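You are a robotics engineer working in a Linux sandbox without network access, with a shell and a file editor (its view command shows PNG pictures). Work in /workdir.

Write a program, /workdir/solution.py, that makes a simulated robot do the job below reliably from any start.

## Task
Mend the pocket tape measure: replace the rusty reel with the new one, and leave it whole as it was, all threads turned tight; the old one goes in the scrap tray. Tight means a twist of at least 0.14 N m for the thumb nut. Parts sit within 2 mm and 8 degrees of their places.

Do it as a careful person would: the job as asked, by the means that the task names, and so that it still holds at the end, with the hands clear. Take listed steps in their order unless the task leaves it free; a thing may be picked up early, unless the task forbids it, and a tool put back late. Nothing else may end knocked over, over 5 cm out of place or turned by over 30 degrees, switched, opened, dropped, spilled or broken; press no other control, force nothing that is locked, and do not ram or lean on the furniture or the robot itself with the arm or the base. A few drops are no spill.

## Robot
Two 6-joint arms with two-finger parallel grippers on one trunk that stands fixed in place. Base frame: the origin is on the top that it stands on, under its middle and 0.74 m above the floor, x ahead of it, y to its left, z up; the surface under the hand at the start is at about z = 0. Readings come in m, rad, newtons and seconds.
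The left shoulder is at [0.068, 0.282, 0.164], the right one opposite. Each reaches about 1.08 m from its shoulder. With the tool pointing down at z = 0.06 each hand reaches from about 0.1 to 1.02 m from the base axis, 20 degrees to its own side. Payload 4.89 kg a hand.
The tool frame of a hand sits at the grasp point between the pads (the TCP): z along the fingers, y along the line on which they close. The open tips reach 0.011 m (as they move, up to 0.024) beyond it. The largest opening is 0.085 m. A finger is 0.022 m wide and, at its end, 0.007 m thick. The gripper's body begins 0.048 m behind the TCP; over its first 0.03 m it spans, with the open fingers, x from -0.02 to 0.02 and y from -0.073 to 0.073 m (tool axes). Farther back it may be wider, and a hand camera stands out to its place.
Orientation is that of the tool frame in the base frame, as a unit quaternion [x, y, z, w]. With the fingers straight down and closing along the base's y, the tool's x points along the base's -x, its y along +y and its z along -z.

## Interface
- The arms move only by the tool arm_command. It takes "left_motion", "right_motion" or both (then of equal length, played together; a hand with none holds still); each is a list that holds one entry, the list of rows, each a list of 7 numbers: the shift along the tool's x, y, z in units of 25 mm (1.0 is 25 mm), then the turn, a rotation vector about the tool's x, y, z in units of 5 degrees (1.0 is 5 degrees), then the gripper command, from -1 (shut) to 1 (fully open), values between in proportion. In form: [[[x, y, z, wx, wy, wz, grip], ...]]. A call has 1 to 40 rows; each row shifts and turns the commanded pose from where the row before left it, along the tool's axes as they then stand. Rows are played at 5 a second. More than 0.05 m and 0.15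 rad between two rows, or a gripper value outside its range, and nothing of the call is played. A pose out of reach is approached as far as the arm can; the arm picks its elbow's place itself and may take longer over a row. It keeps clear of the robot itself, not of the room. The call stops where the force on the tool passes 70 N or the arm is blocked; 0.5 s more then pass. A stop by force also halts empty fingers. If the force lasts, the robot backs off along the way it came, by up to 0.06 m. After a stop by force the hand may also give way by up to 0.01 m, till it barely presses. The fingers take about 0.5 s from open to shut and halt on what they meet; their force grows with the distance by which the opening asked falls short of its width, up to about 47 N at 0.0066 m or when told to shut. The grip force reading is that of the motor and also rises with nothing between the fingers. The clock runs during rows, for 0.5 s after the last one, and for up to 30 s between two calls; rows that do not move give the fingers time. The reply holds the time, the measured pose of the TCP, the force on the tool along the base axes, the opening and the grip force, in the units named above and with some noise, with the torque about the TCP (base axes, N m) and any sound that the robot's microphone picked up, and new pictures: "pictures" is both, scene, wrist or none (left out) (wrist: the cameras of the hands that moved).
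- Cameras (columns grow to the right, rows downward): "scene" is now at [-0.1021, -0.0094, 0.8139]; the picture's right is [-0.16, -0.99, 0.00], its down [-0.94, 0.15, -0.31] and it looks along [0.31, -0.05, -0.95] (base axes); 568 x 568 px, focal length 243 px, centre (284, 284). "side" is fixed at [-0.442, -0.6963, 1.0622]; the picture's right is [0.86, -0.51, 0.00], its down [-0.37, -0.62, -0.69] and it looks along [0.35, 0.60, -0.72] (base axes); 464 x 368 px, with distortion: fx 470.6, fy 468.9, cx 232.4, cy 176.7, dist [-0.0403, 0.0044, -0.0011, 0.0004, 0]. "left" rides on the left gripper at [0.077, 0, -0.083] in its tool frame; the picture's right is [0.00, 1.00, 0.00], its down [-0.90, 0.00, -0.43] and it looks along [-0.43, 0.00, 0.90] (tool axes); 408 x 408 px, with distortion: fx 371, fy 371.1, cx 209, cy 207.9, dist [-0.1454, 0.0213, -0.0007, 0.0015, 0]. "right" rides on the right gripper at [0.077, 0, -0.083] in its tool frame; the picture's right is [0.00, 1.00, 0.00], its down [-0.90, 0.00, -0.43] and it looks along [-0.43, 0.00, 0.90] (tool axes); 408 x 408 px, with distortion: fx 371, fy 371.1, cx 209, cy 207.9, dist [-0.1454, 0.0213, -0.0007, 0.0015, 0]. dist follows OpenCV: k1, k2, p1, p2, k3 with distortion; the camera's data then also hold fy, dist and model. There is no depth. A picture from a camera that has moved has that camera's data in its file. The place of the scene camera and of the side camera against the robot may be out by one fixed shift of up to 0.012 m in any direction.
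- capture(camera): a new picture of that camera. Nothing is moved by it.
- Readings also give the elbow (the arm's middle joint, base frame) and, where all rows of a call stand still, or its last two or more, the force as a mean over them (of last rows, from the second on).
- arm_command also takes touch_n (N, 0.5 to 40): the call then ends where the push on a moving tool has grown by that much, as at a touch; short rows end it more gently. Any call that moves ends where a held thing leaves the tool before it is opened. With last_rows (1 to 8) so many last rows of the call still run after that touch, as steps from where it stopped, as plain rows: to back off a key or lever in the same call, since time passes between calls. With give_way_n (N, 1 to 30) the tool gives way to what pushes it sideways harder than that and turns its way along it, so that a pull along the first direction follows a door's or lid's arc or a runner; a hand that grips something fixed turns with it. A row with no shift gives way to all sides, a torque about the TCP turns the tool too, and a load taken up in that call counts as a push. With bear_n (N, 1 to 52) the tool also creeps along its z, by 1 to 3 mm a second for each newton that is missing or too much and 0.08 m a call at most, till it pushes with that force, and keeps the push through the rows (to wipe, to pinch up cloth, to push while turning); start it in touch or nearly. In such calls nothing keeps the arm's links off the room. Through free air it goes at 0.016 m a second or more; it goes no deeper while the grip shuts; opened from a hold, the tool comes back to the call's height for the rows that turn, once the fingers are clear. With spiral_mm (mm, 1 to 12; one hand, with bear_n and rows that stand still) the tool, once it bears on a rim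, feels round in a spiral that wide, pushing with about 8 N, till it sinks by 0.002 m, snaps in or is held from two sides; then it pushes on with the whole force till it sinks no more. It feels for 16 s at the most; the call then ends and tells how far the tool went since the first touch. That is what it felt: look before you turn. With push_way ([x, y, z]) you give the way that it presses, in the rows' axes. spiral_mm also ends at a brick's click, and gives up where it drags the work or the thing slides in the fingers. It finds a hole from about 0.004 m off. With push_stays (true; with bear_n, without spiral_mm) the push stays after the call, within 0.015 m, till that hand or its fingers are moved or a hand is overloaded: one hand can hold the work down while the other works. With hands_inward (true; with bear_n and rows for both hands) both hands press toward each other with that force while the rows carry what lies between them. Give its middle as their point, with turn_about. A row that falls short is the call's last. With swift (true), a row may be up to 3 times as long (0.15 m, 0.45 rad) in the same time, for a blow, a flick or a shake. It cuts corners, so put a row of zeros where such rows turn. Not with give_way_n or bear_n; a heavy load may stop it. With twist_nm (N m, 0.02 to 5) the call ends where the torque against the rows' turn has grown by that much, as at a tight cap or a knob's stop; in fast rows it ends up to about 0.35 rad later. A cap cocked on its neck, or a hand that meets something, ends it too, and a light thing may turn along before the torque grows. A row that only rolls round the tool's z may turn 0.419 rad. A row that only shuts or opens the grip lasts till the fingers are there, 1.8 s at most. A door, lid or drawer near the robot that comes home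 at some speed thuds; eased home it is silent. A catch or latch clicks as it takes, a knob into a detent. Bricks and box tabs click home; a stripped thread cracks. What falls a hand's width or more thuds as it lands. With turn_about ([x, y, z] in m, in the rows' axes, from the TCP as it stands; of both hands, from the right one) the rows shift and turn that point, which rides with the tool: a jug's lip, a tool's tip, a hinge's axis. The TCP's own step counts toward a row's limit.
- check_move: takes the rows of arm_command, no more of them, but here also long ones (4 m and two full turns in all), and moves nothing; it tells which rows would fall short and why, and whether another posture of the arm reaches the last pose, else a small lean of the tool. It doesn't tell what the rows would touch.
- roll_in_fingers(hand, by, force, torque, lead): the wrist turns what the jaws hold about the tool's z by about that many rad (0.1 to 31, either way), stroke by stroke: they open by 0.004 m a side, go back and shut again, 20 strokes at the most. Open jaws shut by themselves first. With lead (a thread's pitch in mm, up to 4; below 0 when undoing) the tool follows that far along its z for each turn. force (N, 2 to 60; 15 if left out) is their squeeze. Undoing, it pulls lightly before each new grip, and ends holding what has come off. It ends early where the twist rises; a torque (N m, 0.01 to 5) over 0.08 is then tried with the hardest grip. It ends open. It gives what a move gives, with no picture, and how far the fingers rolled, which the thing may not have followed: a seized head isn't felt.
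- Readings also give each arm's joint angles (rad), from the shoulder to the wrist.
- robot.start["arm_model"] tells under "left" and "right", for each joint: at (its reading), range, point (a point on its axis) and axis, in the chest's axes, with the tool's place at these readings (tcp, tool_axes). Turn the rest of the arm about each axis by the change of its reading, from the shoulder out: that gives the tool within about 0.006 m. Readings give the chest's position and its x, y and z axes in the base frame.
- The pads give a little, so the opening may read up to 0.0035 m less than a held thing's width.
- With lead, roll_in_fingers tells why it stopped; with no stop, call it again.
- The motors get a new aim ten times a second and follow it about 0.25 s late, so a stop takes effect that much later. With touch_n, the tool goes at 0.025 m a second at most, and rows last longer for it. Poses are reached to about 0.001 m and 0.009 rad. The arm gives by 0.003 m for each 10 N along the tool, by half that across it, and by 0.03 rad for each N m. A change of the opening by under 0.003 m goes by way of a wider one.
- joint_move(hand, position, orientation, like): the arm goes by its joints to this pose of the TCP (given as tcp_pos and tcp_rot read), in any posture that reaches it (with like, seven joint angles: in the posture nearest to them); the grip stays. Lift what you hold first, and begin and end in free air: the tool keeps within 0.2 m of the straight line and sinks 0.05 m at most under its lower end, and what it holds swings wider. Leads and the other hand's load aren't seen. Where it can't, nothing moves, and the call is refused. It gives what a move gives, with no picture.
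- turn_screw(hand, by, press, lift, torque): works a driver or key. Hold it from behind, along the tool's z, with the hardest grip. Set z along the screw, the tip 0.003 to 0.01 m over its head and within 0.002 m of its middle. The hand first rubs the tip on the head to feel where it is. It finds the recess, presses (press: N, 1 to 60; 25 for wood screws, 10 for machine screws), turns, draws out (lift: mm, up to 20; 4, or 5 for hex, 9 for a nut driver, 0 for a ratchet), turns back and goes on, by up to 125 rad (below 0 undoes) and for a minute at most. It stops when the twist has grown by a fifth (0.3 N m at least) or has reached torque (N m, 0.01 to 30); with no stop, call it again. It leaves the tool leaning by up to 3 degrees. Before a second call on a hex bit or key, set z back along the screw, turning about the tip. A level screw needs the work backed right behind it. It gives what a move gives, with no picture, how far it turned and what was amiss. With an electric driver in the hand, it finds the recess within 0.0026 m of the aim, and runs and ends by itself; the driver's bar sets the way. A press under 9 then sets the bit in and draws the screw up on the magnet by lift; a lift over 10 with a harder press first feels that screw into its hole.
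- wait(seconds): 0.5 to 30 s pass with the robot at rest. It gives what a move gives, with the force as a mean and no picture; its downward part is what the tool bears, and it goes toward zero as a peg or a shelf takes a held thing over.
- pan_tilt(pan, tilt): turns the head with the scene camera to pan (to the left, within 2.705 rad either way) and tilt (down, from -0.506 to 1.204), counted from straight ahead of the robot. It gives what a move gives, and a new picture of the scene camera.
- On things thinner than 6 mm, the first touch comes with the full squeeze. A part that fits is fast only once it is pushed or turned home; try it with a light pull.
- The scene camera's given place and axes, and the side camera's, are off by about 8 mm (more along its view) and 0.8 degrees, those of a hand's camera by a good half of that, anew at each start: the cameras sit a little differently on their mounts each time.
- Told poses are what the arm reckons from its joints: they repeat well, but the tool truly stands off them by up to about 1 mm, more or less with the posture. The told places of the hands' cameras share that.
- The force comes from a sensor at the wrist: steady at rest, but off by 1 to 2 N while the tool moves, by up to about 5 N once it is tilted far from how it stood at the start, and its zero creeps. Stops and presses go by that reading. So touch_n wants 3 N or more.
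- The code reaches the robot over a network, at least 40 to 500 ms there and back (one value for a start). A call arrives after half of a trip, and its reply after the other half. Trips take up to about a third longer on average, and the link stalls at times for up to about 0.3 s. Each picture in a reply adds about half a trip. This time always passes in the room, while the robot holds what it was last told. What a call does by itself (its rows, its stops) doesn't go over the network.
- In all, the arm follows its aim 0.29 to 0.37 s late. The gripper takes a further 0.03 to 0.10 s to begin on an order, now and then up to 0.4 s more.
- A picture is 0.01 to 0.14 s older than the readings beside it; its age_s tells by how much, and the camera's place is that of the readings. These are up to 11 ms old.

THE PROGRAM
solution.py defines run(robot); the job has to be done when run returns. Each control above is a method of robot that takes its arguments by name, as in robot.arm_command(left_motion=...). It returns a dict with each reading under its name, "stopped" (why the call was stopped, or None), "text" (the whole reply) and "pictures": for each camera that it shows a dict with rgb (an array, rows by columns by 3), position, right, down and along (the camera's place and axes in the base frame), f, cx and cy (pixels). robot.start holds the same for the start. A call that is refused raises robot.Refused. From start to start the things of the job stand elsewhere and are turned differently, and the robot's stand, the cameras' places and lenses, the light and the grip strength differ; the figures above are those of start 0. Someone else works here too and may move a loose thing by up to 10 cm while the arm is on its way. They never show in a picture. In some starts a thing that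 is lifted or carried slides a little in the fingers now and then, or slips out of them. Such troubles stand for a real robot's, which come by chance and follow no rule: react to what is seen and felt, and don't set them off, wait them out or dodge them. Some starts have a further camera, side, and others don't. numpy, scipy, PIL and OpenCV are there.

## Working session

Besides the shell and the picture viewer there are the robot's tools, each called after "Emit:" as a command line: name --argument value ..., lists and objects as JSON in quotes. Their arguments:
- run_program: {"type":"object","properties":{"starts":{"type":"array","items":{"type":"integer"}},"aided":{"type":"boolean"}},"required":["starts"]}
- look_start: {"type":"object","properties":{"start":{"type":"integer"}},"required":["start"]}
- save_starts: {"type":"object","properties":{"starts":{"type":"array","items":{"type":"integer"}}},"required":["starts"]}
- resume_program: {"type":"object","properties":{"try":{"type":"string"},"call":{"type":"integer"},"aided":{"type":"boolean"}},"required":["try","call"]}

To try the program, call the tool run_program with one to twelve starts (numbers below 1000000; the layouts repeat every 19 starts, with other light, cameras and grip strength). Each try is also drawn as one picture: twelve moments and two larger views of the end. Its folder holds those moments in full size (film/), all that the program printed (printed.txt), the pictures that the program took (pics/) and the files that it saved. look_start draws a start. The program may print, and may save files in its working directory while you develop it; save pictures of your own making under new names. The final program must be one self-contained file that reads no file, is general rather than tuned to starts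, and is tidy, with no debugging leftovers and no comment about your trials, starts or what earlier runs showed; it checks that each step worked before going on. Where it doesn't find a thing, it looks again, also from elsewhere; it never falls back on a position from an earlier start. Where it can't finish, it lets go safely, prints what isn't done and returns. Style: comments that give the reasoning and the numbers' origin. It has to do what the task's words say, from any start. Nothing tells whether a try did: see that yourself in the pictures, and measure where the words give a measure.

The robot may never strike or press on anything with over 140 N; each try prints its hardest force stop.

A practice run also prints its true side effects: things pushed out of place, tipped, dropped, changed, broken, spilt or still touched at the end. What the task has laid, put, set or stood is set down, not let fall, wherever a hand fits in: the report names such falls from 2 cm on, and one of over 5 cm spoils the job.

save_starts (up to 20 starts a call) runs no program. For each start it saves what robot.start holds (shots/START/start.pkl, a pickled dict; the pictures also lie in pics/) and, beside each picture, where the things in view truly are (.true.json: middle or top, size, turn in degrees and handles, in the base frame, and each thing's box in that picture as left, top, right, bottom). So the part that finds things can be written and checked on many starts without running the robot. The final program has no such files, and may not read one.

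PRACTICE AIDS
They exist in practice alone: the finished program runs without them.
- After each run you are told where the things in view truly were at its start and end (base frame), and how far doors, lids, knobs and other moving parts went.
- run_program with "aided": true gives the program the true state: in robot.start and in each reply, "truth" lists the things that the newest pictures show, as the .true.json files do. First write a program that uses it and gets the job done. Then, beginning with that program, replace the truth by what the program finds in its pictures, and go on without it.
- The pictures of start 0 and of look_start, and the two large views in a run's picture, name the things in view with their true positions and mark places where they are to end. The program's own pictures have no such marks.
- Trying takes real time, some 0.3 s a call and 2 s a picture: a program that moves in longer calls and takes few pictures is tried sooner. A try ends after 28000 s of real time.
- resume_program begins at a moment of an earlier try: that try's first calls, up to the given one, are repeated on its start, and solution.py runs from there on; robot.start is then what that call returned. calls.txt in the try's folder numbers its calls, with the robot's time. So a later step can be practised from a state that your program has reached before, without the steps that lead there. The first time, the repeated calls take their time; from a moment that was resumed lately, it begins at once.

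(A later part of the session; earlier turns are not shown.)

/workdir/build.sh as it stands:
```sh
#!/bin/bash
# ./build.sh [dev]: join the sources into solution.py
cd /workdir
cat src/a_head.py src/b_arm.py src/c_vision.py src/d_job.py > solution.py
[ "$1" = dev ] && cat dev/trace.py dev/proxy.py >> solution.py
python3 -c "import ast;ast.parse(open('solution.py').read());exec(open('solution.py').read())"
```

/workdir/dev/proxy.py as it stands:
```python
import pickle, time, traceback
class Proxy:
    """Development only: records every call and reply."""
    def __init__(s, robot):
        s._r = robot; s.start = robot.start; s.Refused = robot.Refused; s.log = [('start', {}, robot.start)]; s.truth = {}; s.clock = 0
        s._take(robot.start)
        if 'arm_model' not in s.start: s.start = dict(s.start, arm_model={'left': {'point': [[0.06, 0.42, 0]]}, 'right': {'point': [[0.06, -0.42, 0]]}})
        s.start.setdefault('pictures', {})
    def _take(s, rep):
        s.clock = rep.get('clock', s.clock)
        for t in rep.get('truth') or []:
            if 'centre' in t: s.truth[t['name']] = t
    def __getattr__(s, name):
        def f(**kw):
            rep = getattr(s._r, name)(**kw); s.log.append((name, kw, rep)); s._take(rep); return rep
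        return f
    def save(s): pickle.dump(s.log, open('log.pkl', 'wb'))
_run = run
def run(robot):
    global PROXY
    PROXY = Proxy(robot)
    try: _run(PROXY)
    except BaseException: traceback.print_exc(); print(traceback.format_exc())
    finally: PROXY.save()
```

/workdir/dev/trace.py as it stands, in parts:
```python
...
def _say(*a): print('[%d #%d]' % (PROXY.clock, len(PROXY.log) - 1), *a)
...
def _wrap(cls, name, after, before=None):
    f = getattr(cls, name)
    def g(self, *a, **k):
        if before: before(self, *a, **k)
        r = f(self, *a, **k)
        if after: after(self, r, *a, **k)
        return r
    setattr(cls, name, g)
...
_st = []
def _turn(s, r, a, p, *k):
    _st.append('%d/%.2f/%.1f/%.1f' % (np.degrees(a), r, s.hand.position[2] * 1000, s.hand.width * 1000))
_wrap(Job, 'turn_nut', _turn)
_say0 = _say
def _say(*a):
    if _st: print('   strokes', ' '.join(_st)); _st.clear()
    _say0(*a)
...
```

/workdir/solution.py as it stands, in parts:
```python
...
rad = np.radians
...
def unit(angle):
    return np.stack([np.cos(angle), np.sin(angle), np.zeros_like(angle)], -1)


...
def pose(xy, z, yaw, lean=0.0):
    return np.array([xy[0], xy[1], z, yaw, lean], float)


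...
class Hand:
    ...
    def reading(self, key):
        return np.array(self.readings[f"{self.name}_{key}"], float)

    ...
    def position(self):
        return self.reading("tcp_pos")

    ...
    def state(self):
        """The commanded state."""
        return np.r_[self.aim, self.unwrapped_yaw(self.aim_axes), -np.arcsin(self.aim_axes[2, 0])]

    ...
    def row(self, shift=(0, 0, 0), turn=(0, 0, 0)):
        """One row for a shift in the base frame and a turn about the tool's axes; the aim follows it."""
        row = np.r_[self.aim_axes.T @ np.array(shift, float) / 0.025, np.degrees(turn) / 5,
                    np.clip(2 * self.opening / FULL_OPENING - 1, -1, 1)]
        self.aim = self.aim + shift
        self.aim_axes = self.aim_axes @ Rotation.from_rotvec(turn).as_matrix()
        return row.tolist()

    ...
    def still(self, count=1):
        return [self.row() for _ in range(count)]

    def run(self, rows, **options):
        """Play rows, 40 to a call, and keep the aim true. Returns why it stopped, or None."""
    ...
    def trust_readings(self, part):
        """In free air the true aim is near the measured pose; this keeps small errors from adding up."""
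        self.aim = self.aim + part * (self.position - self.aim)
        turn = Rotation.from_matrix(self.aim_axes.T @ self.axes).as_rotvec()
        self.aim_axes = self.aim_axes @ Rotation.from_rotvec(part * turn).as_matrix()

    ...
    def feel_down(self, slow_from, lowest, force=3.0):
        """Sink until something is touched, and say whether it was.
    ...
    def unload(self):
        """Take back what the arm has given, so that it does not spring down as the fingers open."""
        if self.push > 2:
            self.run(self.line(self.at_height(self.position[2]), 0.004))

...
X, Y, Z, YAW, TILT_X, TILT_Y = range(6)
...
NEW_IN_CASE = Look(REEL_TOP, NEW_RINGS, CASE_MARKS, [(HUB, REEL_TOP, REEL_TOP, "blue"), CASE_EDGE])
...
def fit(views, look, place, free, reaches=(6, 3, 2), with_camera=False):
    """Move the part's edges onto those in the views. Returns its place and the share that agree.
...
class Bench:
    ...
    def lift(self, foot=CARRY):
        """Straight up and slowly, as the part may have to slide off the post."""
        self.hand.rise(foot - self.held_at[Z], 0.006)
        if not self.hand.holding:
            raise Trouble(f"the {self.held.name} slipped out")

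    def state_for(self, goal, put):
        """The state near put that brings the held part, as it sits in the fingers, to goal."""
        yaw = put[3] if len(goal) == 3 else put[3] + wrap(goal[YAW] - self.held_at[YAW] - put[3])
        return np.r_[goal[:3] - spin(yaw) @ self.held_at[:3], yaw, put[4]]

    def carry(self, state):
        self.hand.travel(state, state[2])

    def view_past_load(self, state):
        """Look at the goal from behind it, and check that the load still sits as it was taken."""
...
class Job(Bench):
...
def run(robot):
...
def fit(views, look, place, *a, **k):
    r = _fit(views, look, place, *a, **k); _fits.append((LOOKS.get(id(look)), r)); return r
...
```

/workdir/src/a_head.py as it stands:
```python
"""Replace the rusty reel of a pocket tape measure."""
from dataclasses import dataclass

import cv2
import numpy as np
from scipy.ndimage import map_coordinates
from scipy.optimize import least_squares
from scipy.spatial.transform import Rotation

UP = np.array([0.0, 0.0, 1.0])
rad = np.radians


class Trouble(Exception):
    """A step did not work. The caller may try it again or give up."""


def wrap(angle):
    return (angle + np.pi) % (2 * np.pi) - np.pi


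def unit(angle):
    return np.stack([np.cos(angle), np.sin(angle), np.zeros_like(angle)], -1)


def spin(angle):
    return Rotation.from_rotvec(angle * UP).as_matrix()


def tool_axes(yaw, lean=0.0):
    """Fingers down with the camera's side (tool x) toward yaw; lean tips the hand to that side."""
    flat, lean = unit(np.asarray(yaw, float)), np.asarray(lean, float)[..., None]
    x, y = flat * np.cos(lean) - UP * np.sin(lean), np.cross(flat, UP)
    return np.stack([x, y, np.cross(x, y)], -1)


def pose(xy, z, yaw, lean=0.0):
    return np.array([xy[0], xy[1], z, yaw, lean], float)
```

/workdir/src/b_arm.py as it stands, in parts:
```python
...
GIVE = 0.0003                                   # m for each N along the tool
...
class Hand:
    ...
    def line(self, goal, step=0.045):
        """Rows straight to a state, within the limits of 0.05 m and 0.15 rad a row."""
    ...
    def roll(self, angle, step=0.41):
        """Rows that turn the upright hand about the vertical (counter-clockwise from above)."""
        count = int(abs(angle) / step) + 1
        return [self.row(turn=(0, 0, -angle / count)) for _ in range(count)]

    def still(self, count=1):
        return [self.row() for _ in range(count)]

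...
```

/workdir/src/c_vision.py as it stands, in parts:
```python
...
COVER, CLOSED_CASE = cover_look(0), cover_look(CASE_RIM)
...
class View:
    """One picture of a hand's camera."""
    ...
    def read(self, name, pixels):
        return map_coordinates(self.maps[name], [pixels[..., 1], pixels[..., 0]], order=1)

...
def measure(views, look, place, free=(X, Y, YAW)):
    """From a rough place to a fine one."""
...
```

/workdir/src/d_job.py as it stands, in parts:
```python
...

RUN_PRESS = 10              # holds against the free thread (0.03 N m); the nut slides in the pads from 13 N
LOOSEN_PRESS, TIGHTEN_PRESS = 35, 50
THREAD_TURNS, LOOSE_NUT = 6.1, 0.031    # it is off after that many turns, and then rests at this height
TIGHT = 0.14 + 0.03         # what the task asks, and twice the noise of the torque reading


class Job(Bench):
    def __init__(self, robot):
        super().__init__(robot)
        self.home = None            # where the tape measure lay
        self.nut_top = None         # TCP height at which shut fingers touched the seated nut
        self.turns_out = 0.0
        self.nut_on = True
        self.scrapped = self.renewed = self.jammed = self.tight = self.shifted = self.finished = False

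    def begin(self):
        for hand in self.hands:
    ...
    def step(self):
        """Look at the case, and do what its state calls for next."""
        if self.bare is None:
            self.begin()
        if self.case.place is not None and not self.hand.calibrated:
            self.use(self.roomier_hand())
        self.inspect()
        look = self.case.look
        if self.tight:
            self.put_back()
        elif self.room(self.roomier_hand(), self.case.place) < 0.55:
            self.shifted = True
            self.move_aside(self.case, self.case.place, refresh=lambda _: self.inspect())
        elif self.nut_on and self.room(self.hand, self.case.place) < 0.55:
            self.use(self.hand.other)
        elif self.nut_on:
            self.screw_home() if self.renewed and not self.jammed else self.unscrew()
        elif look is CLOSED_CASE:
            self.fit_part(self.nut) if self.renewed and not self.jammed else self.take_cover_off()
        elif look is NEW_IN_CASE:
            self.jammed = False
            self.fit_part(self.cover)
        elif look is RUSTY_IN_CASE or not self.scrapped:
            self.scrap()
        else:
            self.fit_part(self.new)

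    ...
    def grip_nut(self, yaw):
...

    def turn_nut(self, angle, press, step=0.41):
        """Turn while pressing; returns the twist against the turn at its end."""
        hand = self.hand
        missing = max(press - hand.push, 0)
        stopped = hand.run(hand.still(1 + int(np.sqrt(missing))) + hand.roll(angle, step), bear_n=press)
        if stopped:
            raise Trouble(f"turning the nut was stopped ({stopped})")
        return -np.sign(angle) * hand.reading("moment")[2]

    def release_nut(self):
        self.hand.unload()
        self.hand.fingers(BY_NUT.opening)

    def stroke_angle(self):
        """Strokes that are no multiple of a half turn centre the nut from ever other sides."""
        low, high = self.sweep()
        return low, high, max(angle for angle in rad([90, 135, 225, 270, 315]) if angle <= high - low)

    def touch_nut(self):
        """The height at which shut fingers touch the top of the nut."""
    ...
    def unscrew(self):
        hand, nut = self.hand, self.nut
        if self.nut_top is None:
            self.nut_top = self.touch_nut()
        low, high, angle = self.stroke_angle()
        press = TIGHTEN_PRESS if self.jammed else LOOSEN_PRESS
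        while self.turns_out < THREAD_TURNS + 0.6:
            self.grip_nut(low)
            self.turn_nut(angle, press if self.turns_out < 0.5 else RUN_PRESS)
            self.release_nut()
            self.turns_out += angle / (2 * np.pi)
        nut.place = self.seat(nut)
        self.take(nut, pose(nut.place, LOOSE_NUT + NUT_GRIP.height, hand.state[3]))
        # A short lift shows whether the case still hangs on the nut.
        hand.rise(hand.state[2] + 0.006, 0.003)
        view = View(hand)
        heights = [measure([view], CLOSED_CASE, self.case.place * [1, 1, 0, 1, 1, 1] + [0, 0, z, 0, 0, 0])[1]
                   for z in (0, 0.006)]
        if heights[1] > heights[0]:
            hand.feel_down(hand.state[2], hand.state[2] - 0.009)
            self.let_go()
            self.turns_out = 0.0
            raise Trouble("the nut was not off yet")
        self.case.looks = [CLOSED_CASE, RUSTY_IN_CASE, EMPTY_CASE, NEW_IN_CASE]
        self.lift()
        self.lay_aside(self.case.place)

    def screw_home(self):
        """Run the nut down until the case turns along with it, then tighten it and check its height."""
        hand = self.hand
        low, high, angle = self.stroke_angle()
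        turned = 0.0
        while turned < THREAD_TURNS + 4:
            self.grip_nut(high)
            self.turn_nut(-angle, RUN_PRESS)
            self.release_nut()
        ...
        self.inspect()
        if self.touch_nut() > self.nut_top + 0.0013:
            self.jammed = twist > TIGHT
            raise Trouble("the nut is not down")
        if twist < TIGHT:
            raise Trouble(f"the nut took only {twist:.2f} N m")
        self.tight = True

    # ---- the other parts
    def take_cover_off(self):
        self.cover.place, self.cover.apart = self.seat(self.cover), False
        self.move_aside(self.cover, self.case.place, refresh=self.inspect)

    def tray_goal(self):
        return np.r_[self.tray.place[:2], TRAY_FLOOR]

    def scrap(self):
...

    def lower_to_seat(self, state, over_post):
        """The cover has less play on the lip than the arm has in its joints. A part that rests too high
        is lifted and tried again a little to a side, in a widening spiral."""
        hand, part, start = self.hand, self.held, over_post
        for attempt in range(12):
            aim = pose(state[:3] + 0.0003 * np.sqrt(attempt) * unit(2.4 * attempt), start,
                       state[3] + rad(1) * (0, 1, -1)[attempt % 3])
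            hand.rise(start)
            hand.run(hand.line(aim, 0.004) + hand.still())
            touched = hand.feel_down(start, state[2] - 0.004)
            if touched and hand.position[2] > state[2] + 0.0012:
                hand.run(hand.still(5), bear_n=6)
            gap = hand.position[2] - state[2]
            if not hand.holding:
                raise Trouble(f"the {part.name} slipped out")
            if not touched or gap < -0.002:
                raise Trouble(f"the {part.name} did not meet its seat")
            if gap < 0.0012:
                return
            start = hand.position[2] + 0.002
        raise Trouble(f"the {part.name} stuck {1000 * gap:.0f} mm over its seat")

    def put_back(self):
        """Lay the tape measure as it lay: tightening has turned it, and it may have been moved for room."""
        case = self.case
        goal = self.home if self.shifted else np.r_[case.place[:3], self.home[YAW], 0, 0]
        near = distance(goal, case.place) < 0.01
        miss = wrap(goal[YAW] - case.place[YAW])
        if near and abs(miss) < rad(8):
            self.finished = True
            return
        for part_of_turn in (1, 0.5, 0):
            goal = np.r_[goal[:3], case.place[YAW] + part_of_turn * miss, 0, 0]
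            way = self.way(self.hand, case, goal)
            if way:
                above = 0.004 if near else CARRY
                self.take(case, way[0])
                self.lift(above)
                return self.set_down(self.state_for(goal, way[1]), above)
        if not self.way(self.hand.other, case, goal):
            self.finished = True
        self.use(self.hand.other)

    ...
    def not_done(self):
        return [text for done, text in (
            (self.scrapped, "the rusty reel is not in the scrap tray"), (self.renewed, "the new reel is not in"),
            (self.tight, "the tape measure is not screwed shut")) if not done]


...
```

```bash
cd /workdir && cat > /tmp/exp.py <<'E'

def _run(robot):
    job = Job(robot)
    hand = job.hand = min(job.hands, key=lambda h: h.position[2])
    hand.opening = 0; hand.camera_fix = np.array([1.6, -4.2, 10., -7.4, 2.1, -7.2]) / 1000; hand.calibrated = True
    job.case.place = np.array([.1849, -.0053, 0, rad(-95.5), 0, 0]); job.case.look = NEW_IN_CASE
    job.held, job.held_at, hand.load = job.cover, np.array([-.0006, -.0002, -.0243, rad(49.7)]), .043
    put = hand.state
    rng = np.random.default_rng(1)
    for method in METHODS:
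        view, firm = job.view_past_load(job.state_for(job.seat(job.cover), put))
        job.case.place, agree = fit([view], NEW_IN_CASE, job.case.place, (X, Y, YAW), (10, 6, 3, 2))
        seat = job.seat(job.cover); state = job.state_for(seat, put)
        off = 0.0006 * unit(rng.uniform(0, 6.3)); dy = rad(rng.uniform(-1, 1))
        aim = pose(state[:3] + off, state[2] + .025, state[3] + dy)
        job.carry(aim + [0, 0, .004, 0, 0])
        hand.feel_down(state[2] + .006, state[2] - .004)
        g0 = (hand.position[2] - state[2]) * 1000; t0 = PROXY.clock; st = None
        if method[0] == 'wiggle':
            rows = hand.still(2); k = np.arange(37)
            r = 0.0015 * np.sin(np.pi * k / 36)
            pts = r[:, None] * unit(k * 1.0); yaw = rad(1.5) * np.sin(np.pi * k / 36) * np.sin(k * 0.62)
            rows += [hand.row(d, (0, 0, t)) for d, t in zip(np.diff(pts, axis=0), np.diff(yaw))]
            st = hand.run(rows, bear_n=method[1])
        elif method[0] == 'spiral':
            st = hand.run(hand.still(2), bear_n=8, spiral_mm=2)
            st = str(st) + hand.readings['text'][:200]
            hand.trust_readings(1)
        print('RESULT', method, 'off', off[:2] * 1000, 'yaw %.1f' % np.degrees(dy), 'gap %.1f -> %.1f' % (g0, (hand.position[2] - state[2]) * 1000), 'F', hand.reading('wrist_force'), 'dt %.0f' % (PROXY.clock - t0), st)
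        hand.unload(); job.lift()
METHODS = [('wiggle', 3), ('wiggle', 3), ('spiral',), ('wiggle', 6), ('wiggle', 3), ('spiral',), ('wiggle', 6), ('wiggle', 3)]
E
./build.sh dev; cat /tmp/exp.py >> solution.py; nproc
```

```text
2
```

Emit:
resume_program --try "014_start9" --call 152 --aided true

```text
start 9: the program ran to its end; ended at 472 s after 64 calls; force stops 0; side effects: tape cover is still touched; picture: runs/017_start9/film.png
truly, at the start (base frame, m): tape measure case middle [0.185, -0.008, 0.017], turned -136.0 degrees; new reel middle [0.235, 0.107, 0.009], turned -138.0 degrees; tape measure cover middle [0.185, -0.008, 0.018], turned -136.0 degrees; thumb nut middle [0.186, -0.007, 0.031], turned -136.0 degrees; scrap tray top [0.177, -0.176, 0.004], turned -64.0 degrees; pocket tape measure leaflet middle [0.436, 0.001, 0.133], turned -93.0 degrees
truly, at the end (base frame, m): tape measure case middle [0.183, -0.006, 0.017], turned -98.0 degrees; new reel middle [0.179, -0.011, 0.012], turned -99.0 degrees; tape measure cover middle [0.183, -0.006, 0.047], turned -97.0 degrees; thumb nut middle [0.275, 0.02, 0.006], turned -127.0 degrees; rusty reel middle [0.182, -0.175, 0.013], turned -100.0 degrees; scrap tray top [0.177, -0.176, 0.004], turned -64.0 degrees; scrap tray middle [0.177, -0.176, 0.013], turned -64.0 degrees; pocket tape measure leaflet middle [0.436, 0.001, 0.133], turned -93.0 degrees; refill tray middle [0.161, 0.254, 0.006], turned -93.0 degrees
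[297 #2] held True (0.1 -0.5 -24.3 y49.8) 0.88 fit  err(-0.8 -0.6 0.1 y-0.4)
RESULT ('wiggle', 3) off [-0.6 -0. ] yaw 0.9 gap 2.5 -> -0.0 F [-0.2 -0.2  3. ] dt 8 None
[317 #10] held True (0.2 -0.3 -24.3 y49.7) 0.97 fit  err(-0.4 0.1 -0.4 y-0.2)
RESULT ('wiggle', 3) off [0.4 0.5] yaw 0.9 gap 2.5 -> -0.1 F [-0.1 -0.8  3.2] dt 8 None
[337 #18] held True (-0.1 -0.4 -24.3 y49.8) 0.99 fit  err(-0.1 0.1 -0.4 y0.1)
RESULT ('spiral',) off [-0.2  0.6] yaw -0.2 gap 2.6 -> -0.2 F [1.4 0.7 8.1] dt 18 Noneclock: 361.1
left_tcp_pos: [-0.1143, 0.8358, 0.501]
left_tcp_rot: [0.906, -0.423, 0.0, -0.001]
left_wrist_force: [-0.1, 0.4, 0.6]
left_mean force: [-0.47, 0.65, 0.61]
left_moment: [-0.05, -0.01, 0.0]

[365 #26] held True (-0.0 -0.6 -24.3 y49.8) 0.95 fit  err(-0.4 0.3 -0.1 y-0.6)
RESULT ('wiggle', 6) off [ 0.3 -0.5] yaw -0.2 gap 2.5 -> -0.2 F [-0.7 -0.4  6.4] dt 9 None
[385 #34] held True (-0.2 -0.3 -24.3 y49.8) 0.94 fit  err(-0.2 -0.0 0.2 y0.2)
RESULT ('wiggle', 3) off [-0.6 -0.2] yaw -0.9 gap 2.2 -> -0.1 F [-0.1 -0.6  2.9] dt 8 None
[405 #42] held True (0.1 -0.5 -24.3 y49.7) 0.94 fit  err(-0.4 -0.2 0.3 y0.0)
RESULT ('spiral',) off [ 0.  -0.6] yaw 0.1 gap 0.1 -> -0.2 F [1.6 1.4 7.7] dt 18 Noneclock: 429.5
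left_tcp_pos: [-0.1142, 0.8358, 0.501]
left_tcp_rot: [0.906, -0.423, 0.0, -0.001]
left_wrist_force: [-0.2, 0.9, 0.3]
left_mean force: [-0.27, 0.58, 0.59]
left_moment: [-0.14, -0.04, 0.0]

[434 #50] held True (-0.1 -0.4 -24.3 y49.8) 0.88 fit  err(-0.2 -0.3 -0.1 y-0.3)
RESULT ('wiggle', 6) off [-0.3  0.5] yaw 0.6 gap 2.5 -> -0.2 F [ 0.4 -0.6  5.8] dt 8 None
[453 #58] held True (0.3 -0.6 -24.3 y49.7) 0.90 fit  err(-0.2 -0.2 0.2 y-0.5)
RESULT ('wiggle', 3) off [-0.2  0.6] yaw -0.1 gap 2.0 -> 0.0 F [ 0.7 -0.3  3. ] dt 8 None
```

```bash
cd /workdir; cat runs/017_start9/printed.txt | cut -c1-300
```

```text
[297 #2] held True (0.1 -0.5 -24.3 y49.8) 0.88 fit  err(-0.8 -0.6 0.1 y-0.4)
RESULT ('wiggle', 3) off [-0.6 -0. ] yaw 0.9 gap 2.5 -> -0.0 F [-0.2 -0.2  3. ] dt 8 None
[317 #10] held True (0.2 -0.3 -24.3 y49.7) 0.97 fit  err(-0.4 0.1 -0.4 y-0.2)
RESULT ('wiggle', 3) off [0.4 0.5] yaw 0.9 gap 2.5 -> -0.1 F [-0.1 -0.8  3.2] dt 8 None
[337 #18] held True (-0.1 -0.4 -24.3 y49.8) 0.99 fit  err(-0.1 0.1 -0.4 y0.1)
RESULT ('spiral',) off [-0.2  0.6] yaw -0.2 gap 2.6 -> -0.2 F [1.4 0.7 8.1] dt 18 Noneclock: 361.1
left_tcp_pos: [-0.1143, 0.8358, 0.501]
left_tcp_rot: [0.906, -0.423, 0.0, -0.001]
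left_wrist_force: [-0.1, 0.4, 0.6]
left_mean force: [-0.47, 0.65, 0.61]
left_moment: [-0.05, -0.01, 0.0]

[365 #26] held True (-0.0 -0.6 -24.3 y49.8) 0.95 fit  err(-0.4 0.3 -0.1 y-0.6)
RESULT ('wiggle', 6) off [ 0.3 -0.5] yaw -0.2 gap 2.5 -> -0.2 F [-0.7 -0.4  6.4] dt 9 None
[385 #34] held True (-0.2 -0.3 -24.3 y49.8) 0.94 fit  err(-0.2 -0.0 0.2 y0.2)
RESULT ('wiggle', 3) off [-0.6 -0.2] yaw -0.9 gap 2.2 -> -0.1 F [-0.1 -0.6  2.9] dt 8 None
[405 #42] held True (0.1 -0.5 -24.3 y49.7) 0.94 fit  err(-0.4 -0.2 0.3 y0.0)
RESULT ('spiral',) off [ 0.  -0.6] yaw 0.1 gap 0.1 -> -0.2 F [1.6 1.4 7.7] dt 18 Noneclock: 429.5
left_tcp_pos: [-0.1142, 0.8358, 0.501]
left_tcp_rot: [0.906, -0.423, 0.0, -0.001]
left_wrist_force: [-0.2, 0.9, 0.3]
left_mean force: [-0.27, 0.58, 0.59]
left_moment: [-0.14, -0.04, 0.0]

[434 #50] held True (-0.1 -0.4 -24.3 y49.8) 0.88 fit  err(-0.2 -0.3 -0.1 y-0.3)
RESULT ('wiggle', 6) off [-0.3  0.5] yaw 0.6 gap 2.5 -> -0.2 F [ 0.4 -0.6  5.8] dt 8 None
[453 #58] held True (0.3 -0.6 -24.3 y49.7) 0.90 fit  err(-0.2 -0.2 0.2 y-0.5)
RESULT ('wiggle', 3) off [-0.2  0.6] yaw -0.1 gap 2.0 -> 0.0 F [ 0.7 -0.3  3. ] dt 8 None
```

```bash
cd /workdir && python3 - <<'E'
p='src/d_job.py'; s=open(p).read()

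a=s.index("RUN_PRESS = 10"); b=s.index("class Job(Bench):")
s=s[:a]+'''RUN_PRESS = 10              # holds against the free thread (0.03 N m); the nut slides in the pads from 13 N
LOOSEN_PRESS = 45           # holds against a nut that was turned on by hand
HARD_PRESS = 57             # leaves about 0.2 N m for the nut, and is well short of the 70 N stop
THREAD_TURNS, LOOSE_NUT = 6.1, 0.031    # it is off after that many turns, and then rests at this height
TIGHT = 0.14 + 0.015        # what the task asks, and the noise of the torque reading


'''+s[b:]

s=s.replace('''        self.turns_out = 0.0
        self.nut_on = True
''','''        self.turns_out = 0.0
        self.rub = None             # torque of the fingertips on the cover under the hard press
        self.twist = 0.0            # what the nut took at last
        self.nut_on = True
''')
s=s.replace("self.jammed = self.tight = self.shifted","self.jammed = self.shut = self.shifted")
s=s.replace("        if self.tight:\n","        if self.shut:\n")

a=s.index("    def turn_nut(self"); b=s.index("    def release_nut(self)")
s=s[:a]+'''    def turn_nut(self, angle, press):
        """Turn while pressing; the still rows before it give the press time to build up."""
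        hand = self.hand
        stopped = hand.run(hand.still(1 + int(np.sqrt(press))) + hand.roll(angle), bear_n=press)
        if stopped:
            raise Trouble(f"turning the nut was stopped ({stopped})")
        self.turns_out += angle / (2 * np.pi)

    def turn_hard(self, angle):
        """Tighten in five steps under the hard press. Returns the torque once it has built up.

        bear_n stops at 52 N, so the rest of the press comes from aiming deeper.
        """
        hand, torques = self.hand, []
        self.turn_nut(0, 50)
        for _ in range(5):
            deeper = hand.row(GIVE * np.clip(hand.push - HARD_PRESS, -8, 8) * UP)
            if hand.run([deeper] + hand.roll(-angle / 5, 0.12)):
                raise Trouble("tightening was stopped")
            torques.append(hand.reading("moment")[2])
        return float(np.median(torques[2:]))

'''+s[b:]

s=s.replace('''        press = TIGHTEN_PRESS if self.jammed else LOOSEN_PRESS
''','')
s=s.replace('''            self.turn_nut(angle, press if self.turns_out < 0.5 else RUN_PRESS)
            self.release_nut()
            self.turns_out += angle / (2 * np.pi)
''','''            self.turn_nut(angle, LOOSEN_PRESS if self.turns_out < 0.5 else RUN_PRESS)
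            self.release_nut()
''')

a=s.index("    def screw_home(self)"); b=s.index("    # ---- the other parts")
s=s[:a]+'''    def follow_case(self):
        """See the case from between the strokes. Returns how far it has turned."""
        before = self.case.place
        place, agree = measure([View(self.hand)], CLOSED_CASE, before)
        if agree > 0.4:
            self.case.place = place
        return abs(wrap(self.case.place[YAW] - before[YAW]))

    def screw_home(self):
        """Run the nut down until the case turns along with it, check its height and tighten it.

        Under the hard press the nut slides in the pads until the fingertips stand on the cover. Their rub
        is measured while the nut still runs free; what more it takes to turn the case is the nut's twist.
        """
        hand, seated = self.hand, False
        low, high, angle = self.stroke_angle()
        while not seated and self.turns_out > -3:
            self.grip_nut(high)
            if self.rub is None and self.turns_out < 4:
                self.rub = self.turn_hard(rad(45))
            else:
                self.turn_nut(-angle, RUN_PRESS)
            self.release_nut()
            if self.turns_out < 1.2:
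                seated = self.follow_case() > rad(30) and self.turns_out < 0.1
        self.turns_out = 0.0
        if self.touch_nut() > self.nut_top + 0.0013:
            self.jammed = True
            raise Trouble("the nut does not go down")
        # The nut's way down takes the press off it, so each fresh grip brings it a little further.
        for grips in range(1, 5):
            self.grip_nut(high)
            self.twist = self.turn_hard(min(high - low, rad(150))) - self.rub
            self.release_nut()
            if grips >= 2 and self.twist > TIGHT:
                break
            self.follow_case()
        self.shut = True

'''+s[b:]

a=s.index("    def lower_to_seat(self"); b=s.index("    def put_back(self)")
s=s[:a]+'''    def lower_to_seat(self, state, over_post):
        """The cover has 0.3 mm of play on the lip, less than the arm has in its joints. A part that rests
        too high is wiggled under a press too light to drag the case, until it drops in."""
        hand, part = self.hand, self.held
        hand.run(hand.line(pose(state, over_post, state[3]), 0.004) + hand.still())
        touched = hand.feel_down(over_post, state[2] - 0.004)
        for radius in (0.0015, 0.002, 0.0025, 0):
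            gap = hand.position[2] - state[2]
            if not hand.holding:
                raise Trouble(f"the {part.name} slipped out")
            if not touched or gap < -0.002:
                raise Trouble(f"the {part.name} did not meet its seat")
            if gap < 0.001:
                return
            if radius:
                hand.run(hand.still(2) + hand.wiggle(radius), bear_n=3)
        raise Trouble(f"the {part.name} stuck {1000 * gap:.0f} mm over its seat")

'''+s[b:]
s=s.replace('''            (self.tight, "the tape measure is not screwed shut")) if not done]''','''            (self.shut, "the tape measure is not screwed shut"),
            (not self.shut or self.twist > 0.14, f"the nut took only {self.twist:.2f} N m")) if not done]''')
open(p,'w').write(s)

p='src/b_arm.py'; s=open(p).read()
s=s.replace('''    def still(self, count=1):''','''    def wiggle(self, radius):
        """Rows that spiral out to radius and back in, swinging 1 degree for each mm out of step with that."""
        count = np.arange(37.0)
        swell = radius * np.sin(np.pi * count / count[-1])
        shifts, turns = swell[:, None] * unit(count), rad(1000 * swell) * np.sin(0.62 * count)
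        return [self.row(shift, (0, 0, turn)) for shift, turn in zip(np.diff(shifts, axis=0), np.diff(turns))]

    def still(self, count=1):''')
open(p,'w').write(s)

p='dev/trace.py'; s=open(p).read()
a=s.index("def _turn(s, r"); b=s.index("_say0 = _say")
s=s[:a]+'''def _rel():
    T = PROXY.truth
    return '%d' % ((T['thumb nut']['yaw'] - T['tape measure case']['yaw'] + 180) % 360 - 180) if 'thumb nut' in T and 'tape measure case' in T else '?'
_wrap(Job, 'turn_nut', lambda s, r, a, p: a and _st.append('%d:%s' % (np.degrees(a), _rel())))
_wrap(Job, 'turn_hard', lambda s, r, a: _st.append('HARD %.2f@%.0fN:%s' % (r, s.hand.push, _rel())))
'''+s[b:]
s+='''
_print = print
def print(*a):
    _print(*a, file=open('trace.txt', 'a'))
    if str(a[0]).startswith(('Trouble', 'Not done', 'The tape', 'Traceback')): _print(*a)
_wrap(Job, 'withdraw', lambda s, r: _say('twist %.2f' % s.twist))
'''
open(p,'w').write(s)
E
./build.sh dev
```

```text
(no output)
```

Emit:
run_program --starts '[1,2,3,5,6,7,8,10,13,16,17,18]' --aided true

```text
start 1: the program ran to its end; ended at 773 s after 361 calls; force stops 0; side effects: none; picture: runs/018_start1/film.png
truly, at the start (base frame, m): tape measure case middle [0.13, 0.106, 0.017], turned -145.0 degrees; new reel middle [0.253, 0.226, 0.009], turned 102.0 degrees; tape measure cover middle [0.13, 0.106, 0.018], turned -145.0 degrees; thumb nut middle [0.131, 0.107, 0.031], turned -145.0 degrees; scrap tray top [0.156, -0.105, 0.004], turned -104.0 degrees; pocket tape measure leaflet middle [0.414, 0.06, 0.133], turned -94.0 degrees; scrap tray middle [0.156, -0.105, 0.013], turned -104.0 degrees; blue tray middle [0.213, 0.883, 0.015], turned -90.0 degrees
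truly, at the end (base frame, m): tape measure case middle [0.139, 0.103, 0.017], turned -117.0 degrees; new reel middle [0.133, 0.099, 0.012], turned -117.0 degrees; tape measure cover middle [0.138, 0.103, 0.018], turned -118.0 degrees; thumb nut middle [0.139, 0.104, 0.031], turned -17.0 degrees; rusty reel middle [0.158, -0.099, 0.013], turned -40.0 degrees; scrap tray top [0.156, -0.105, 0.004], turned -104.0 degrees; scrap tray middle [0.156, -0.105, 0.013], turned -104.0 degrees; pocket tape measure leaflet middle [0.414, 0.06, 0.133], turned -94.0 degrees
Trouble: the grip on the nut failed
Trouble: the new reel slid in the fingers
Trouble: the nut was not felt
Trouble: the nut was not felt
Trouble: the nut was not felt
Trouble: the nut was not felt
Trouble: the nut was not felt
Trouble: the nut was not felt
Trouble: the nut was not felt
Trouble: the nut was not felt
Not done: the tape measure is not screwed shut

start 2: the program ran to its end; ended at 709 s after 357 calls; force stops 0; side effects: none; picture: runs/018_start2/film.png
truly, at the start (base frame, m): tape measure case middle [0.167, -0.08, 0.017], turned -92.0 degrees; new reel middle [0.064, 0.273, 0.013], turned -45.0 degrees; tape measure cover middle [0.167, -0.08, 0.018], turned -92.0 degrees; thumb nut middle [0.167, -0.078, 0.031], turned -92.0 degrees; scrap tray top [0.03, -0.173, 0.004], turned -100.0 degrees; pocket tape measure leaflet middle [0.383, 0.049, 0.133], turned -91.0 degrees
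truly, at the end (base frame, m): tape measure case middle [0.173, -0.089, 0.017], turned -89.0 degrees; new reel middle [0.17, -0.096, 0.012], turned -90.0 degrees; tape measure cover middle [0.173, -0.089, 0.018], turned -91.0 degrees; thumb nut middle [0.173, -0.088, 0.031], turned 28.0 degrees; rusty reel middle [0.033, -0.173, 0.013], turned -162.0 degrees; scrap tray top [0.03, -0.173, 0.004], turned -100.0 degrees; pocket tape measure leaflet middle [0.383, 0.049, 0.133], turned -91.0 degrees; refill tray middle [0.022, 0.245, 0.006], turned -88.0 degrees
Trouble: the new reel slid in the fingers
Trouble: the right hand lost its load
Trouble: the grip on the thumb nut failed
Trouble: the nut was not felt
The tape measure is mended.

start 3: the program ran to its end; ended at 573 s after 320 calls; force stops 0; side effects: none; picture: runs/018_start3/film.png
truly, at the start (base frame, m): tape measure case middle [0.125, -0.03, 0.017], turned 42.0 degrees; new reel middle [0.024, -0.107, 0.009], turned 67.0 degrees; tape measure cover middle [0.125, -0.03, 0.018], turned 42.0 degrees; thumb nut middle [0.124, -0.031, 0.031], turned 42.0 degrees; scrap tray top [0.028, 0.182, 0.004], turned 64.0 degrees
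truly, at the end (base frame, m): tape measure case middle [0.125, -0.03, 0.017], turned 43.0 degrees; new reel middle [0.131, -0.028, 0.012], turned 44.0 degrees; tape measure cover middle [0.125, -0.03, 0.018], turned 41.0 degrees; thumb nut middle [0.124, -0.031, 0.031], turned 127.0 degrees; rusty reel middle [0.031, 0.184, 0.013], turned -86.0 degrees; scrap tray top [0.028, 0.182, 0.004], turned 64.0 degrees; refill tray middle [0.054, -0.269, 0.006], turned 100.0 degrees
Trouble: the nut was not felt
Not done: the nut took only 0.09 N m

start 5: the program ran to its end; ended at 781 s after 360 calls; force stops 0; side effects: none; picture: runs/018_start5/film.png
truly, at the start (base frame, m): tape measure case middle [0.136, 0.026, 0.017], turned -75.0 degrees; new reel middle [0.206, 0.122, 0.009], turned -30.0 degrees; tape measure cover middle [0.136, 0.026, 0.018], turned -75.0 degrees; thumb nut middle [0.136, 0.027, 0.031], turned -75.0 degrees; scrap tray top [0.108, -0.17, 0.004], turned -80.0 degrees; pocket tape measure leaflet middle [0.406, 0.002, 0.133], turned -101.0 degrees
truly, at the end (base frame, m): tape measure case middle [0.169, -0.024, 0.017], turned 179.0 degrees; new reel middle [0.163, -0.02, 0.012], turned 178.0 degrees; tape measure cover middle [0.169, -0.024, 0.018], turned 178.0 degrees; thumb nut middle [0.171, -0.024, 0.031], turned -97.0 degrees; rusty reel middle [0.113, -0.175, 0.013], turned -157.0 degrees; scrap tray top [0.108, -0.17, 0.004], turned -80.0 degrees; pocket tape measure leaflet middle [0.406, 0.002, 0.133], turned -101.0 degrees; refill tray middle [0.136, 0.263, 0.006], turned -113.0 degrees
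Trouble: the nut was not felt
Trouble: the nut was not felt
Trouble: the nut was not felt
Trouble: the nut was not felt
Trouble: the nut was not felt
Trouble: the nut was not felt
Trouble: the nut was not felt
Trouble: the nut was not felt
Not done: the tape measure is not screwed shut

start 6: the program ran to its end; ended at 670 s after 330 calls; force stops 0; side effects: none; picture: runs/018_start6/film.png
truly, at the start (base frame, m): tape measure case middle [0.24, 0.034, 0.017], turned -69.0 degrees; new reel middle [0.225, 0.133, 0.009], turned 30.0 degrees; tape measure cover middle [0.24, 0.034, 0.018], turned -69.0 degrees; thumb nut middle [0.239, 0.035, 0.031], turned -69.0 degrees; rusty reel middle [0.239, 0.027, 0.012], turned -69.0 degrees; scrap tray top [0.091, -0.149, 0.004], turned -116.0 degrees; pocket tape measure leaflet middle [0.427, 0.079, 0.133], turned -97.0 degrees
truly, at the end (base frame, m): tape measure case middle [0.237, 0.024, 0.017], turned -106.0 degrees; new reel middle [0.232, 0.019, 0.012], turned -107.0 degrees; tape measure cover middle [0.237, 0.024, 0.018], turned -107.0 degrees; thumb nut middle [0.237, 0.025, 0.031], turned 149.0 degrees; rusty reel middle [0.09, -0.146, 0.013], turned 19.0 degrees; scrap tray top [0.091, -0.149, 0.004], turned -116.0 degrees; scrap tray middle [0.091, -0.149, 0.013], turned -116.0 degrees; pocket tape measure leaflet middle [0.427, 0.079, 0.133], turned -97.0 degrees
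Trouble: the nut was not felt
Trouble: the nut was not felt
Trouble: the nut was not felt
Trouble: the nut was not felt
Trouble: the nut was not felt
Trouble: the nut was not felt
Trouble: the nut was not felt
Trouble: the nut was not felt
Not done: the tape measure is not screwed shut

start 7: the program ran to its end; ended at 722 s after 350 calls; force stops 0; side effects: none; picture: runs/018_start7/film.png
truly, at the start (base frame, m): tape measure case middle [0.05, 0.126, 0.017], turned -85.0 degrees; new reel middle [0.172, 0.068, 0.009], turned -151.0 degrees; tape measure cover middle [0.05, 0.126, 0.018], turned -85.0 degrees; thumb nut middle [0.05, 0.127, 0.031], turned -85.0 degrees; scrap tray top [0.114, -0.127, 0.004], turned -104.0 degrees; pocket tape measure leaflet middle [0.372, 0.12, 0.133], turned -89.0 degrees; refill tray middle [0.045, 0.284, 0.006], turned -77.0 degrees
truly, at the end (base frame, m): tape measure case middle [0.05, 0.133, 0.017], turned -83.0 degrees; new reel middle [0.048, 0.126, 0.012], turned -84.0 degrees; tape measure cover middle [0.05, 0.133, 0.018], turned -83.0 degrees; thumb nut middle [0.05, 0.134, 0.031], turned 123.0 degrees; rusty reel middle [0.11, -0.128, 0.013], turned 81.0 degrees; scrap tray top [0.114, -0.127, 0.004], turned -104.0 degrees; pocket tape measure leaflet middle [0.372, 0.12, 0.133], turned -89.0 degrees; refill tray middle [0.045, 0.284, 0.006], turned -77.0 degrees
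Trouble: the new reel slid in the fingers
Trouble: the nut was not felt
Trouble: the nut was not felt
Trouble: the nut was not felt
Trouble: the nut was not felt
Trouble: the nut was not felt
Trouble: the nut was not felt
Trouble: the nut was not felt
Trouble: the nut was not felt
Not done: the tape measure is not screwed shut

start 8: the program ran to its end; ended at 708 s after 366 calls; force stops 0; side effects: none; picture: runs/018_start8/film.png
truly, at the start (base frame, m): tape measure case middle [0.251, 0.077, 0.017], turned -92.0 degrees; new reel middle [0.088, 0.265, 0.013], turned -102.0 degrees; tape measure cover middle [0.251, 0.077, 0.018], turned -92.0 degrees; thumb nut middle [0.251, 0.078, 0.031], turned -92.0 degrees; scrap tray top [0.132, 0.01, 0.004], turned 92.0 degrees; pocket tape measure leaflet middle [0.426, -0.053, 0.133], turned -89.0 degrees; blue tray middle [0.213, 0.833, 0.015], turned -90.0 degrees
truly, at the end (base frame, m): tape measure case middle [0.257, 0.089, 0.017], turned -119.0 degrees; new reel middle [0.251, 0.085, 0.012], turned -120.0 degrees; tape measure cover middle [0.257, 0.088, 0.018], turned -120.0 degrees; thumb nut middle [0.258, 0.09, 0.031], turned -163.0 degrees; rusty reel middle [0.132, 0.011, 0.013], turned -163.0 degrees; scrap tray top [0.132, 0.01, 0.004], turned 92.0 degrees; pocket tape measure leaflet middle [0.426, -0.053, 0.133], turned -89.0 degrees; scrap tray middle [0.132, 0.01, 0.013], turned 92.0 degrees
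Trouble: the fingers did not get down to the new reel
Trouble: the fingers did not get down to the new reel
Trouble: the nut was not felt
Trouble: the nut was not felt
Trouble: the nut was not felt
Trouble: the nut was not felt
Trouble: the nut was not felt
Trouble: the nut was not felt
Trouble: the nut was not felt
Trouble: the nut was not felt
Not done: the tape measure is not screwed shut

start 10: the program ran to its end; ended at 665 s after 336 calls; force stops 0; side effects: none; picture: runs/018_start10/film.png
truly, at the start (base frame, m): tape measure case middle [0.146, 0.025, 0.017], turned -122.0 degrees; new reel middle [0.246, -0.016, 0.009], turned -144.0 degrees; tape measure cover middle [0.146, 0.025, 0.018], turned -122.0 degrees; thumb nut middle [0.146, 0.026, 0.031], turned -122.0 degrees; scrap tray top [0.078, -0.17, 0.004], turned -120.0 degrees; pocket tape measure leaflet middle [0.419, 0.063, 0.133], turned -86.0 degrees
truly, at the end (base frame, m): tape measure case middle [0.157, 0.027, 0.017], turned 55.0 degrees; new reel middle [0.163, 0.03, 0.012], turned 55.0 degrees; tape measure cover middle [0.157, 0.027, 0.018], turned 54.0 degrees; thumb nut middle [0.156, 0.026, 0.031], turned 157.0 degrees; rusty reel middle [0.079, -0.174, 0.013], turned -165.0 degrees; scrap tray top [0.078, -0.17, 0.004], turned -120.0 degrees; pocket tape measure leaflet middle [0.419, 0.063, 0.133], turned -86.0 degrees; scrap tray middle [0.078, -0.17, 0.013], turned -120.0 degrees
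Trouble: the nut was not felt
Trouble: the nut was not felt
Trouble: the nut was not felt
Trouble: the nut was not felt
Trouble: the nut was not felt
Trouble: the nut was not felt
Trouble: the nut was not felt
Trouble: the nut was not felt
Not done: the tape measure is not screwed shut

start 13: the program ran to its end; ended at 936 s after 461 calls; force stops 0; side effects: none; picture: runs/018_start13/film.png
truly, at the start (base frame, m): tape measure case middle [0.007, 0.107, 0.017], turned -39.0 degrees; new reel middle [0.171, 0.177, 0.009], turned 84.0 degrees; tape measure cover middle [0.007, 0.107, 0.018], turned -39.0 degrees; thumb nut middle [0.006, 0.108, 0.031], turned -39.0 degrees; scrap tray top [0.044, -0.139, 0.004], turned -89.0 degrees; pocket tape measure leaflet middle [0.367, 0.089, 0.133], turned -105.0 degrees
truly, at the end (base frame, m): tape measure case middle [-0.043, 0.143, 0.017], turned 24.0 degrees; new reel middle [-0.036, 0.143, 0.012], turned 22.0 degrees; tape measure cover middle [-0.043, 0.143, 0.018], turned 23.0 degrees; thumb nut middle [-0.044, 0.143, 0.031], turned -121.0 degrees; rusty reel middle [0.041, -0.142, 0.013], turned 149.0 degrees; scrap tray top [0.044, -0.139, 0.004], turned -89.0 degrees; pocket tape measure leaflet middle [0.367, 0.089, 0.133], turned -105.0 degrees; refill tray middle [0.04, 0.25, 0.006], turned -108.0 degrees
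Trouble: the tape measure slipped out
Trouble: the cover slid in the fingers
Trouble: the cover stuck 4 mm over its seat
Trouble: the grip on the thumb nut failed
Trouble: the nut was not felt
Trouble: the nut was not felt
Trouble: the nut was not felt
Trouble: the nut was not felt
Trouble: the nut was not felt
Trouble: the nut was not felt
Trouble: the nut was not felt
Trouble: the nut was not felt
Not done: the tape measure is not screwed shut

start 16: the program ran to its end; ended at 790 s after 366 calls; force stops 0; side effects: none; picture: runs/018_start16/film.png
truly, at the start (base frame, m): tape measure case middle [0.109, -0.023, 0.017], turned -39.0 degrees; new reel middle [0.042, 0.148, 0.013], turned -82.0 degrees; tape measure cover middle [0.109, -0.023, 0.018], turned -39.0 degrees; thumb nut middle [0.108, -0.022, 0.031], turned -39.0 degrees; scrap tray top [0.056, -0.229, 0.004], turned -118.0 degrees; pocket tape measure leaflet middle [0.331, 0.039, 0.133], turned -96.0 degrees
truly, at the end (base frame, m): tape measure case middle [0.133, -0.108, 0.017], turned -110.0 degrees; new reel middle [0.128, -0.114, 0.012], turned -109.0 degrees; tape measure cover middle [0.133, -0.108, 0.018], turned -111.0 degrees; thumb nut middle [0.134, -0.107, 0.031], turned -165.0 degrees; rusty reel middle [0.058, -0.229, 0.013], turned 20.0 degrees; scrap tray top [0.056, -0.229, 0.004], turned -118.0 degrees; pocket tape measure leaflet middle [0.331, 0.039, 0.133], turned -96.0 degrees; scrap tray middle [0.056, -0.229, 0.013], turned -118.0 degrees
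Trouble: the nut was not felt
Trouble: the nut was not felt
Trouble: the nut was not felt
Trouble: the nut was not felt
Trouble: the nut was not felt
Trouble: the nut was not felt
Trouble: the nut was not felt
Trouble: the nut was not felt
Not done: the tape measure is not screwed shut

start 17: the program ran to its end; ended at 672 s after 340 calls; force stops 0; side effects: none; picture: runs/018_start17/film.png
truly, at the start (base frame, m): tape measure case middle [0.118, -0.012, 0.017], turned -111.0 degrees; new reel middle [0.097, 0.128, 0.013], turned -93.0 degrees; tape measure cover middle [0.118, -0.012, 0.018], turned -111.0 degrees; thumb nut middle [0.119, -0.011, 0.031], turned -111.0 degrees; scrap tray top [0.064, -0.2, 0.004], turned -81.0 degrees; pocket tape measure leaflet middle [0.425, 0.093, 0.133], turned -74.0 degrees
truly, at the end (base frame, m): tape measure case middle [0.172, -0.044, 0.017], turned 104.0 degrees; new reel middle [0.174, -0.037, 0.012], turned 104.0 degrees; tape measure cover middle [0.274, -0.102, 0.007], turned 109.0 degrees; thumb nut middle [0.2, -0.13, 0.006], turned -113.0 degrees; rusty reel middle [0.06, -0.204, 0.013], turned 110.0 degrees; scrap tray top [0.064, -0.2, 0.004], turned -81.0 degrees; pocket tape measure leaflet middle [0.425, 0.093, 0.133], turned -74.0 degrees; refill tray middle [0.139, 0.133, 0.006], turned -106.0 degrees
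Trouble: the cover slid in the fingers
Trouble: the cover stuck 4 mm over its seat
Trouble: the cover stuck 15 mm over its seat
Trouble: the cover stuck 15 mm over its seat
Trouble: the cover slid in the fingers
Trouble: the cover slid in the fingers
Trouble: the cover stuck 4 mm over its seat
Trouble: the cover slid in the fingers
Not done: the tape measure is not screwed shut

start 18: the program ran to its end; ended at 739 s after 367 calls; force stops 0; side effects: none; picture: runs/018_start18/film.png
truly, at the start (base frame, m): tape measure case middle [0.104, 0.069, 0.017], turned -104.0 degrees; new reel middle [0.192, 0.042, 0.009], turned -80.0 degrees; tape measure cover middle [0.104, 0.069, 0.018], turned -104.0 degrees; thumb nut middle [0.104, 0.07, 0.031], turned -104.0 degrees; scrap tray top [0.167, -0.123, 0.004], turned -95.0 degrees; pocket tape measure leaflet middle [0.429, 0.009, 0.133], turned -102.0 degrees
truly, at the end (base frame, m): tape measure case middle [0.105, 0.069, 0.017], turned -101.0 degrees; new reel middle [0.1, 0.063, 0.012], turned -100.0 degrees; tape measure cover middle [0.104, 0.069, 0.018], turned -102.0 degrees; thumb nut middle [0.105, 0.07, 0.031], turned -94.0 degrees; rusty reel middle [0.172, -0.122, 0.013], turned -116.0 degrees; scrap tray top [0.167, -0.123, 0.004], turned -95.0 degrees; pocket tape measure leaflet middle [0.429, 0.009, 0.133], turned -102.0 degrees; scrap tray middle [0.167, -0.123, 0.013], turned -95.0 degrees
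Trouble: the grip on the new reel failed
Trouble: the cover slid in the fingers
Trouble: the nut was not felt
Trouble: the nut was not felt
The tape measure is mended.
```

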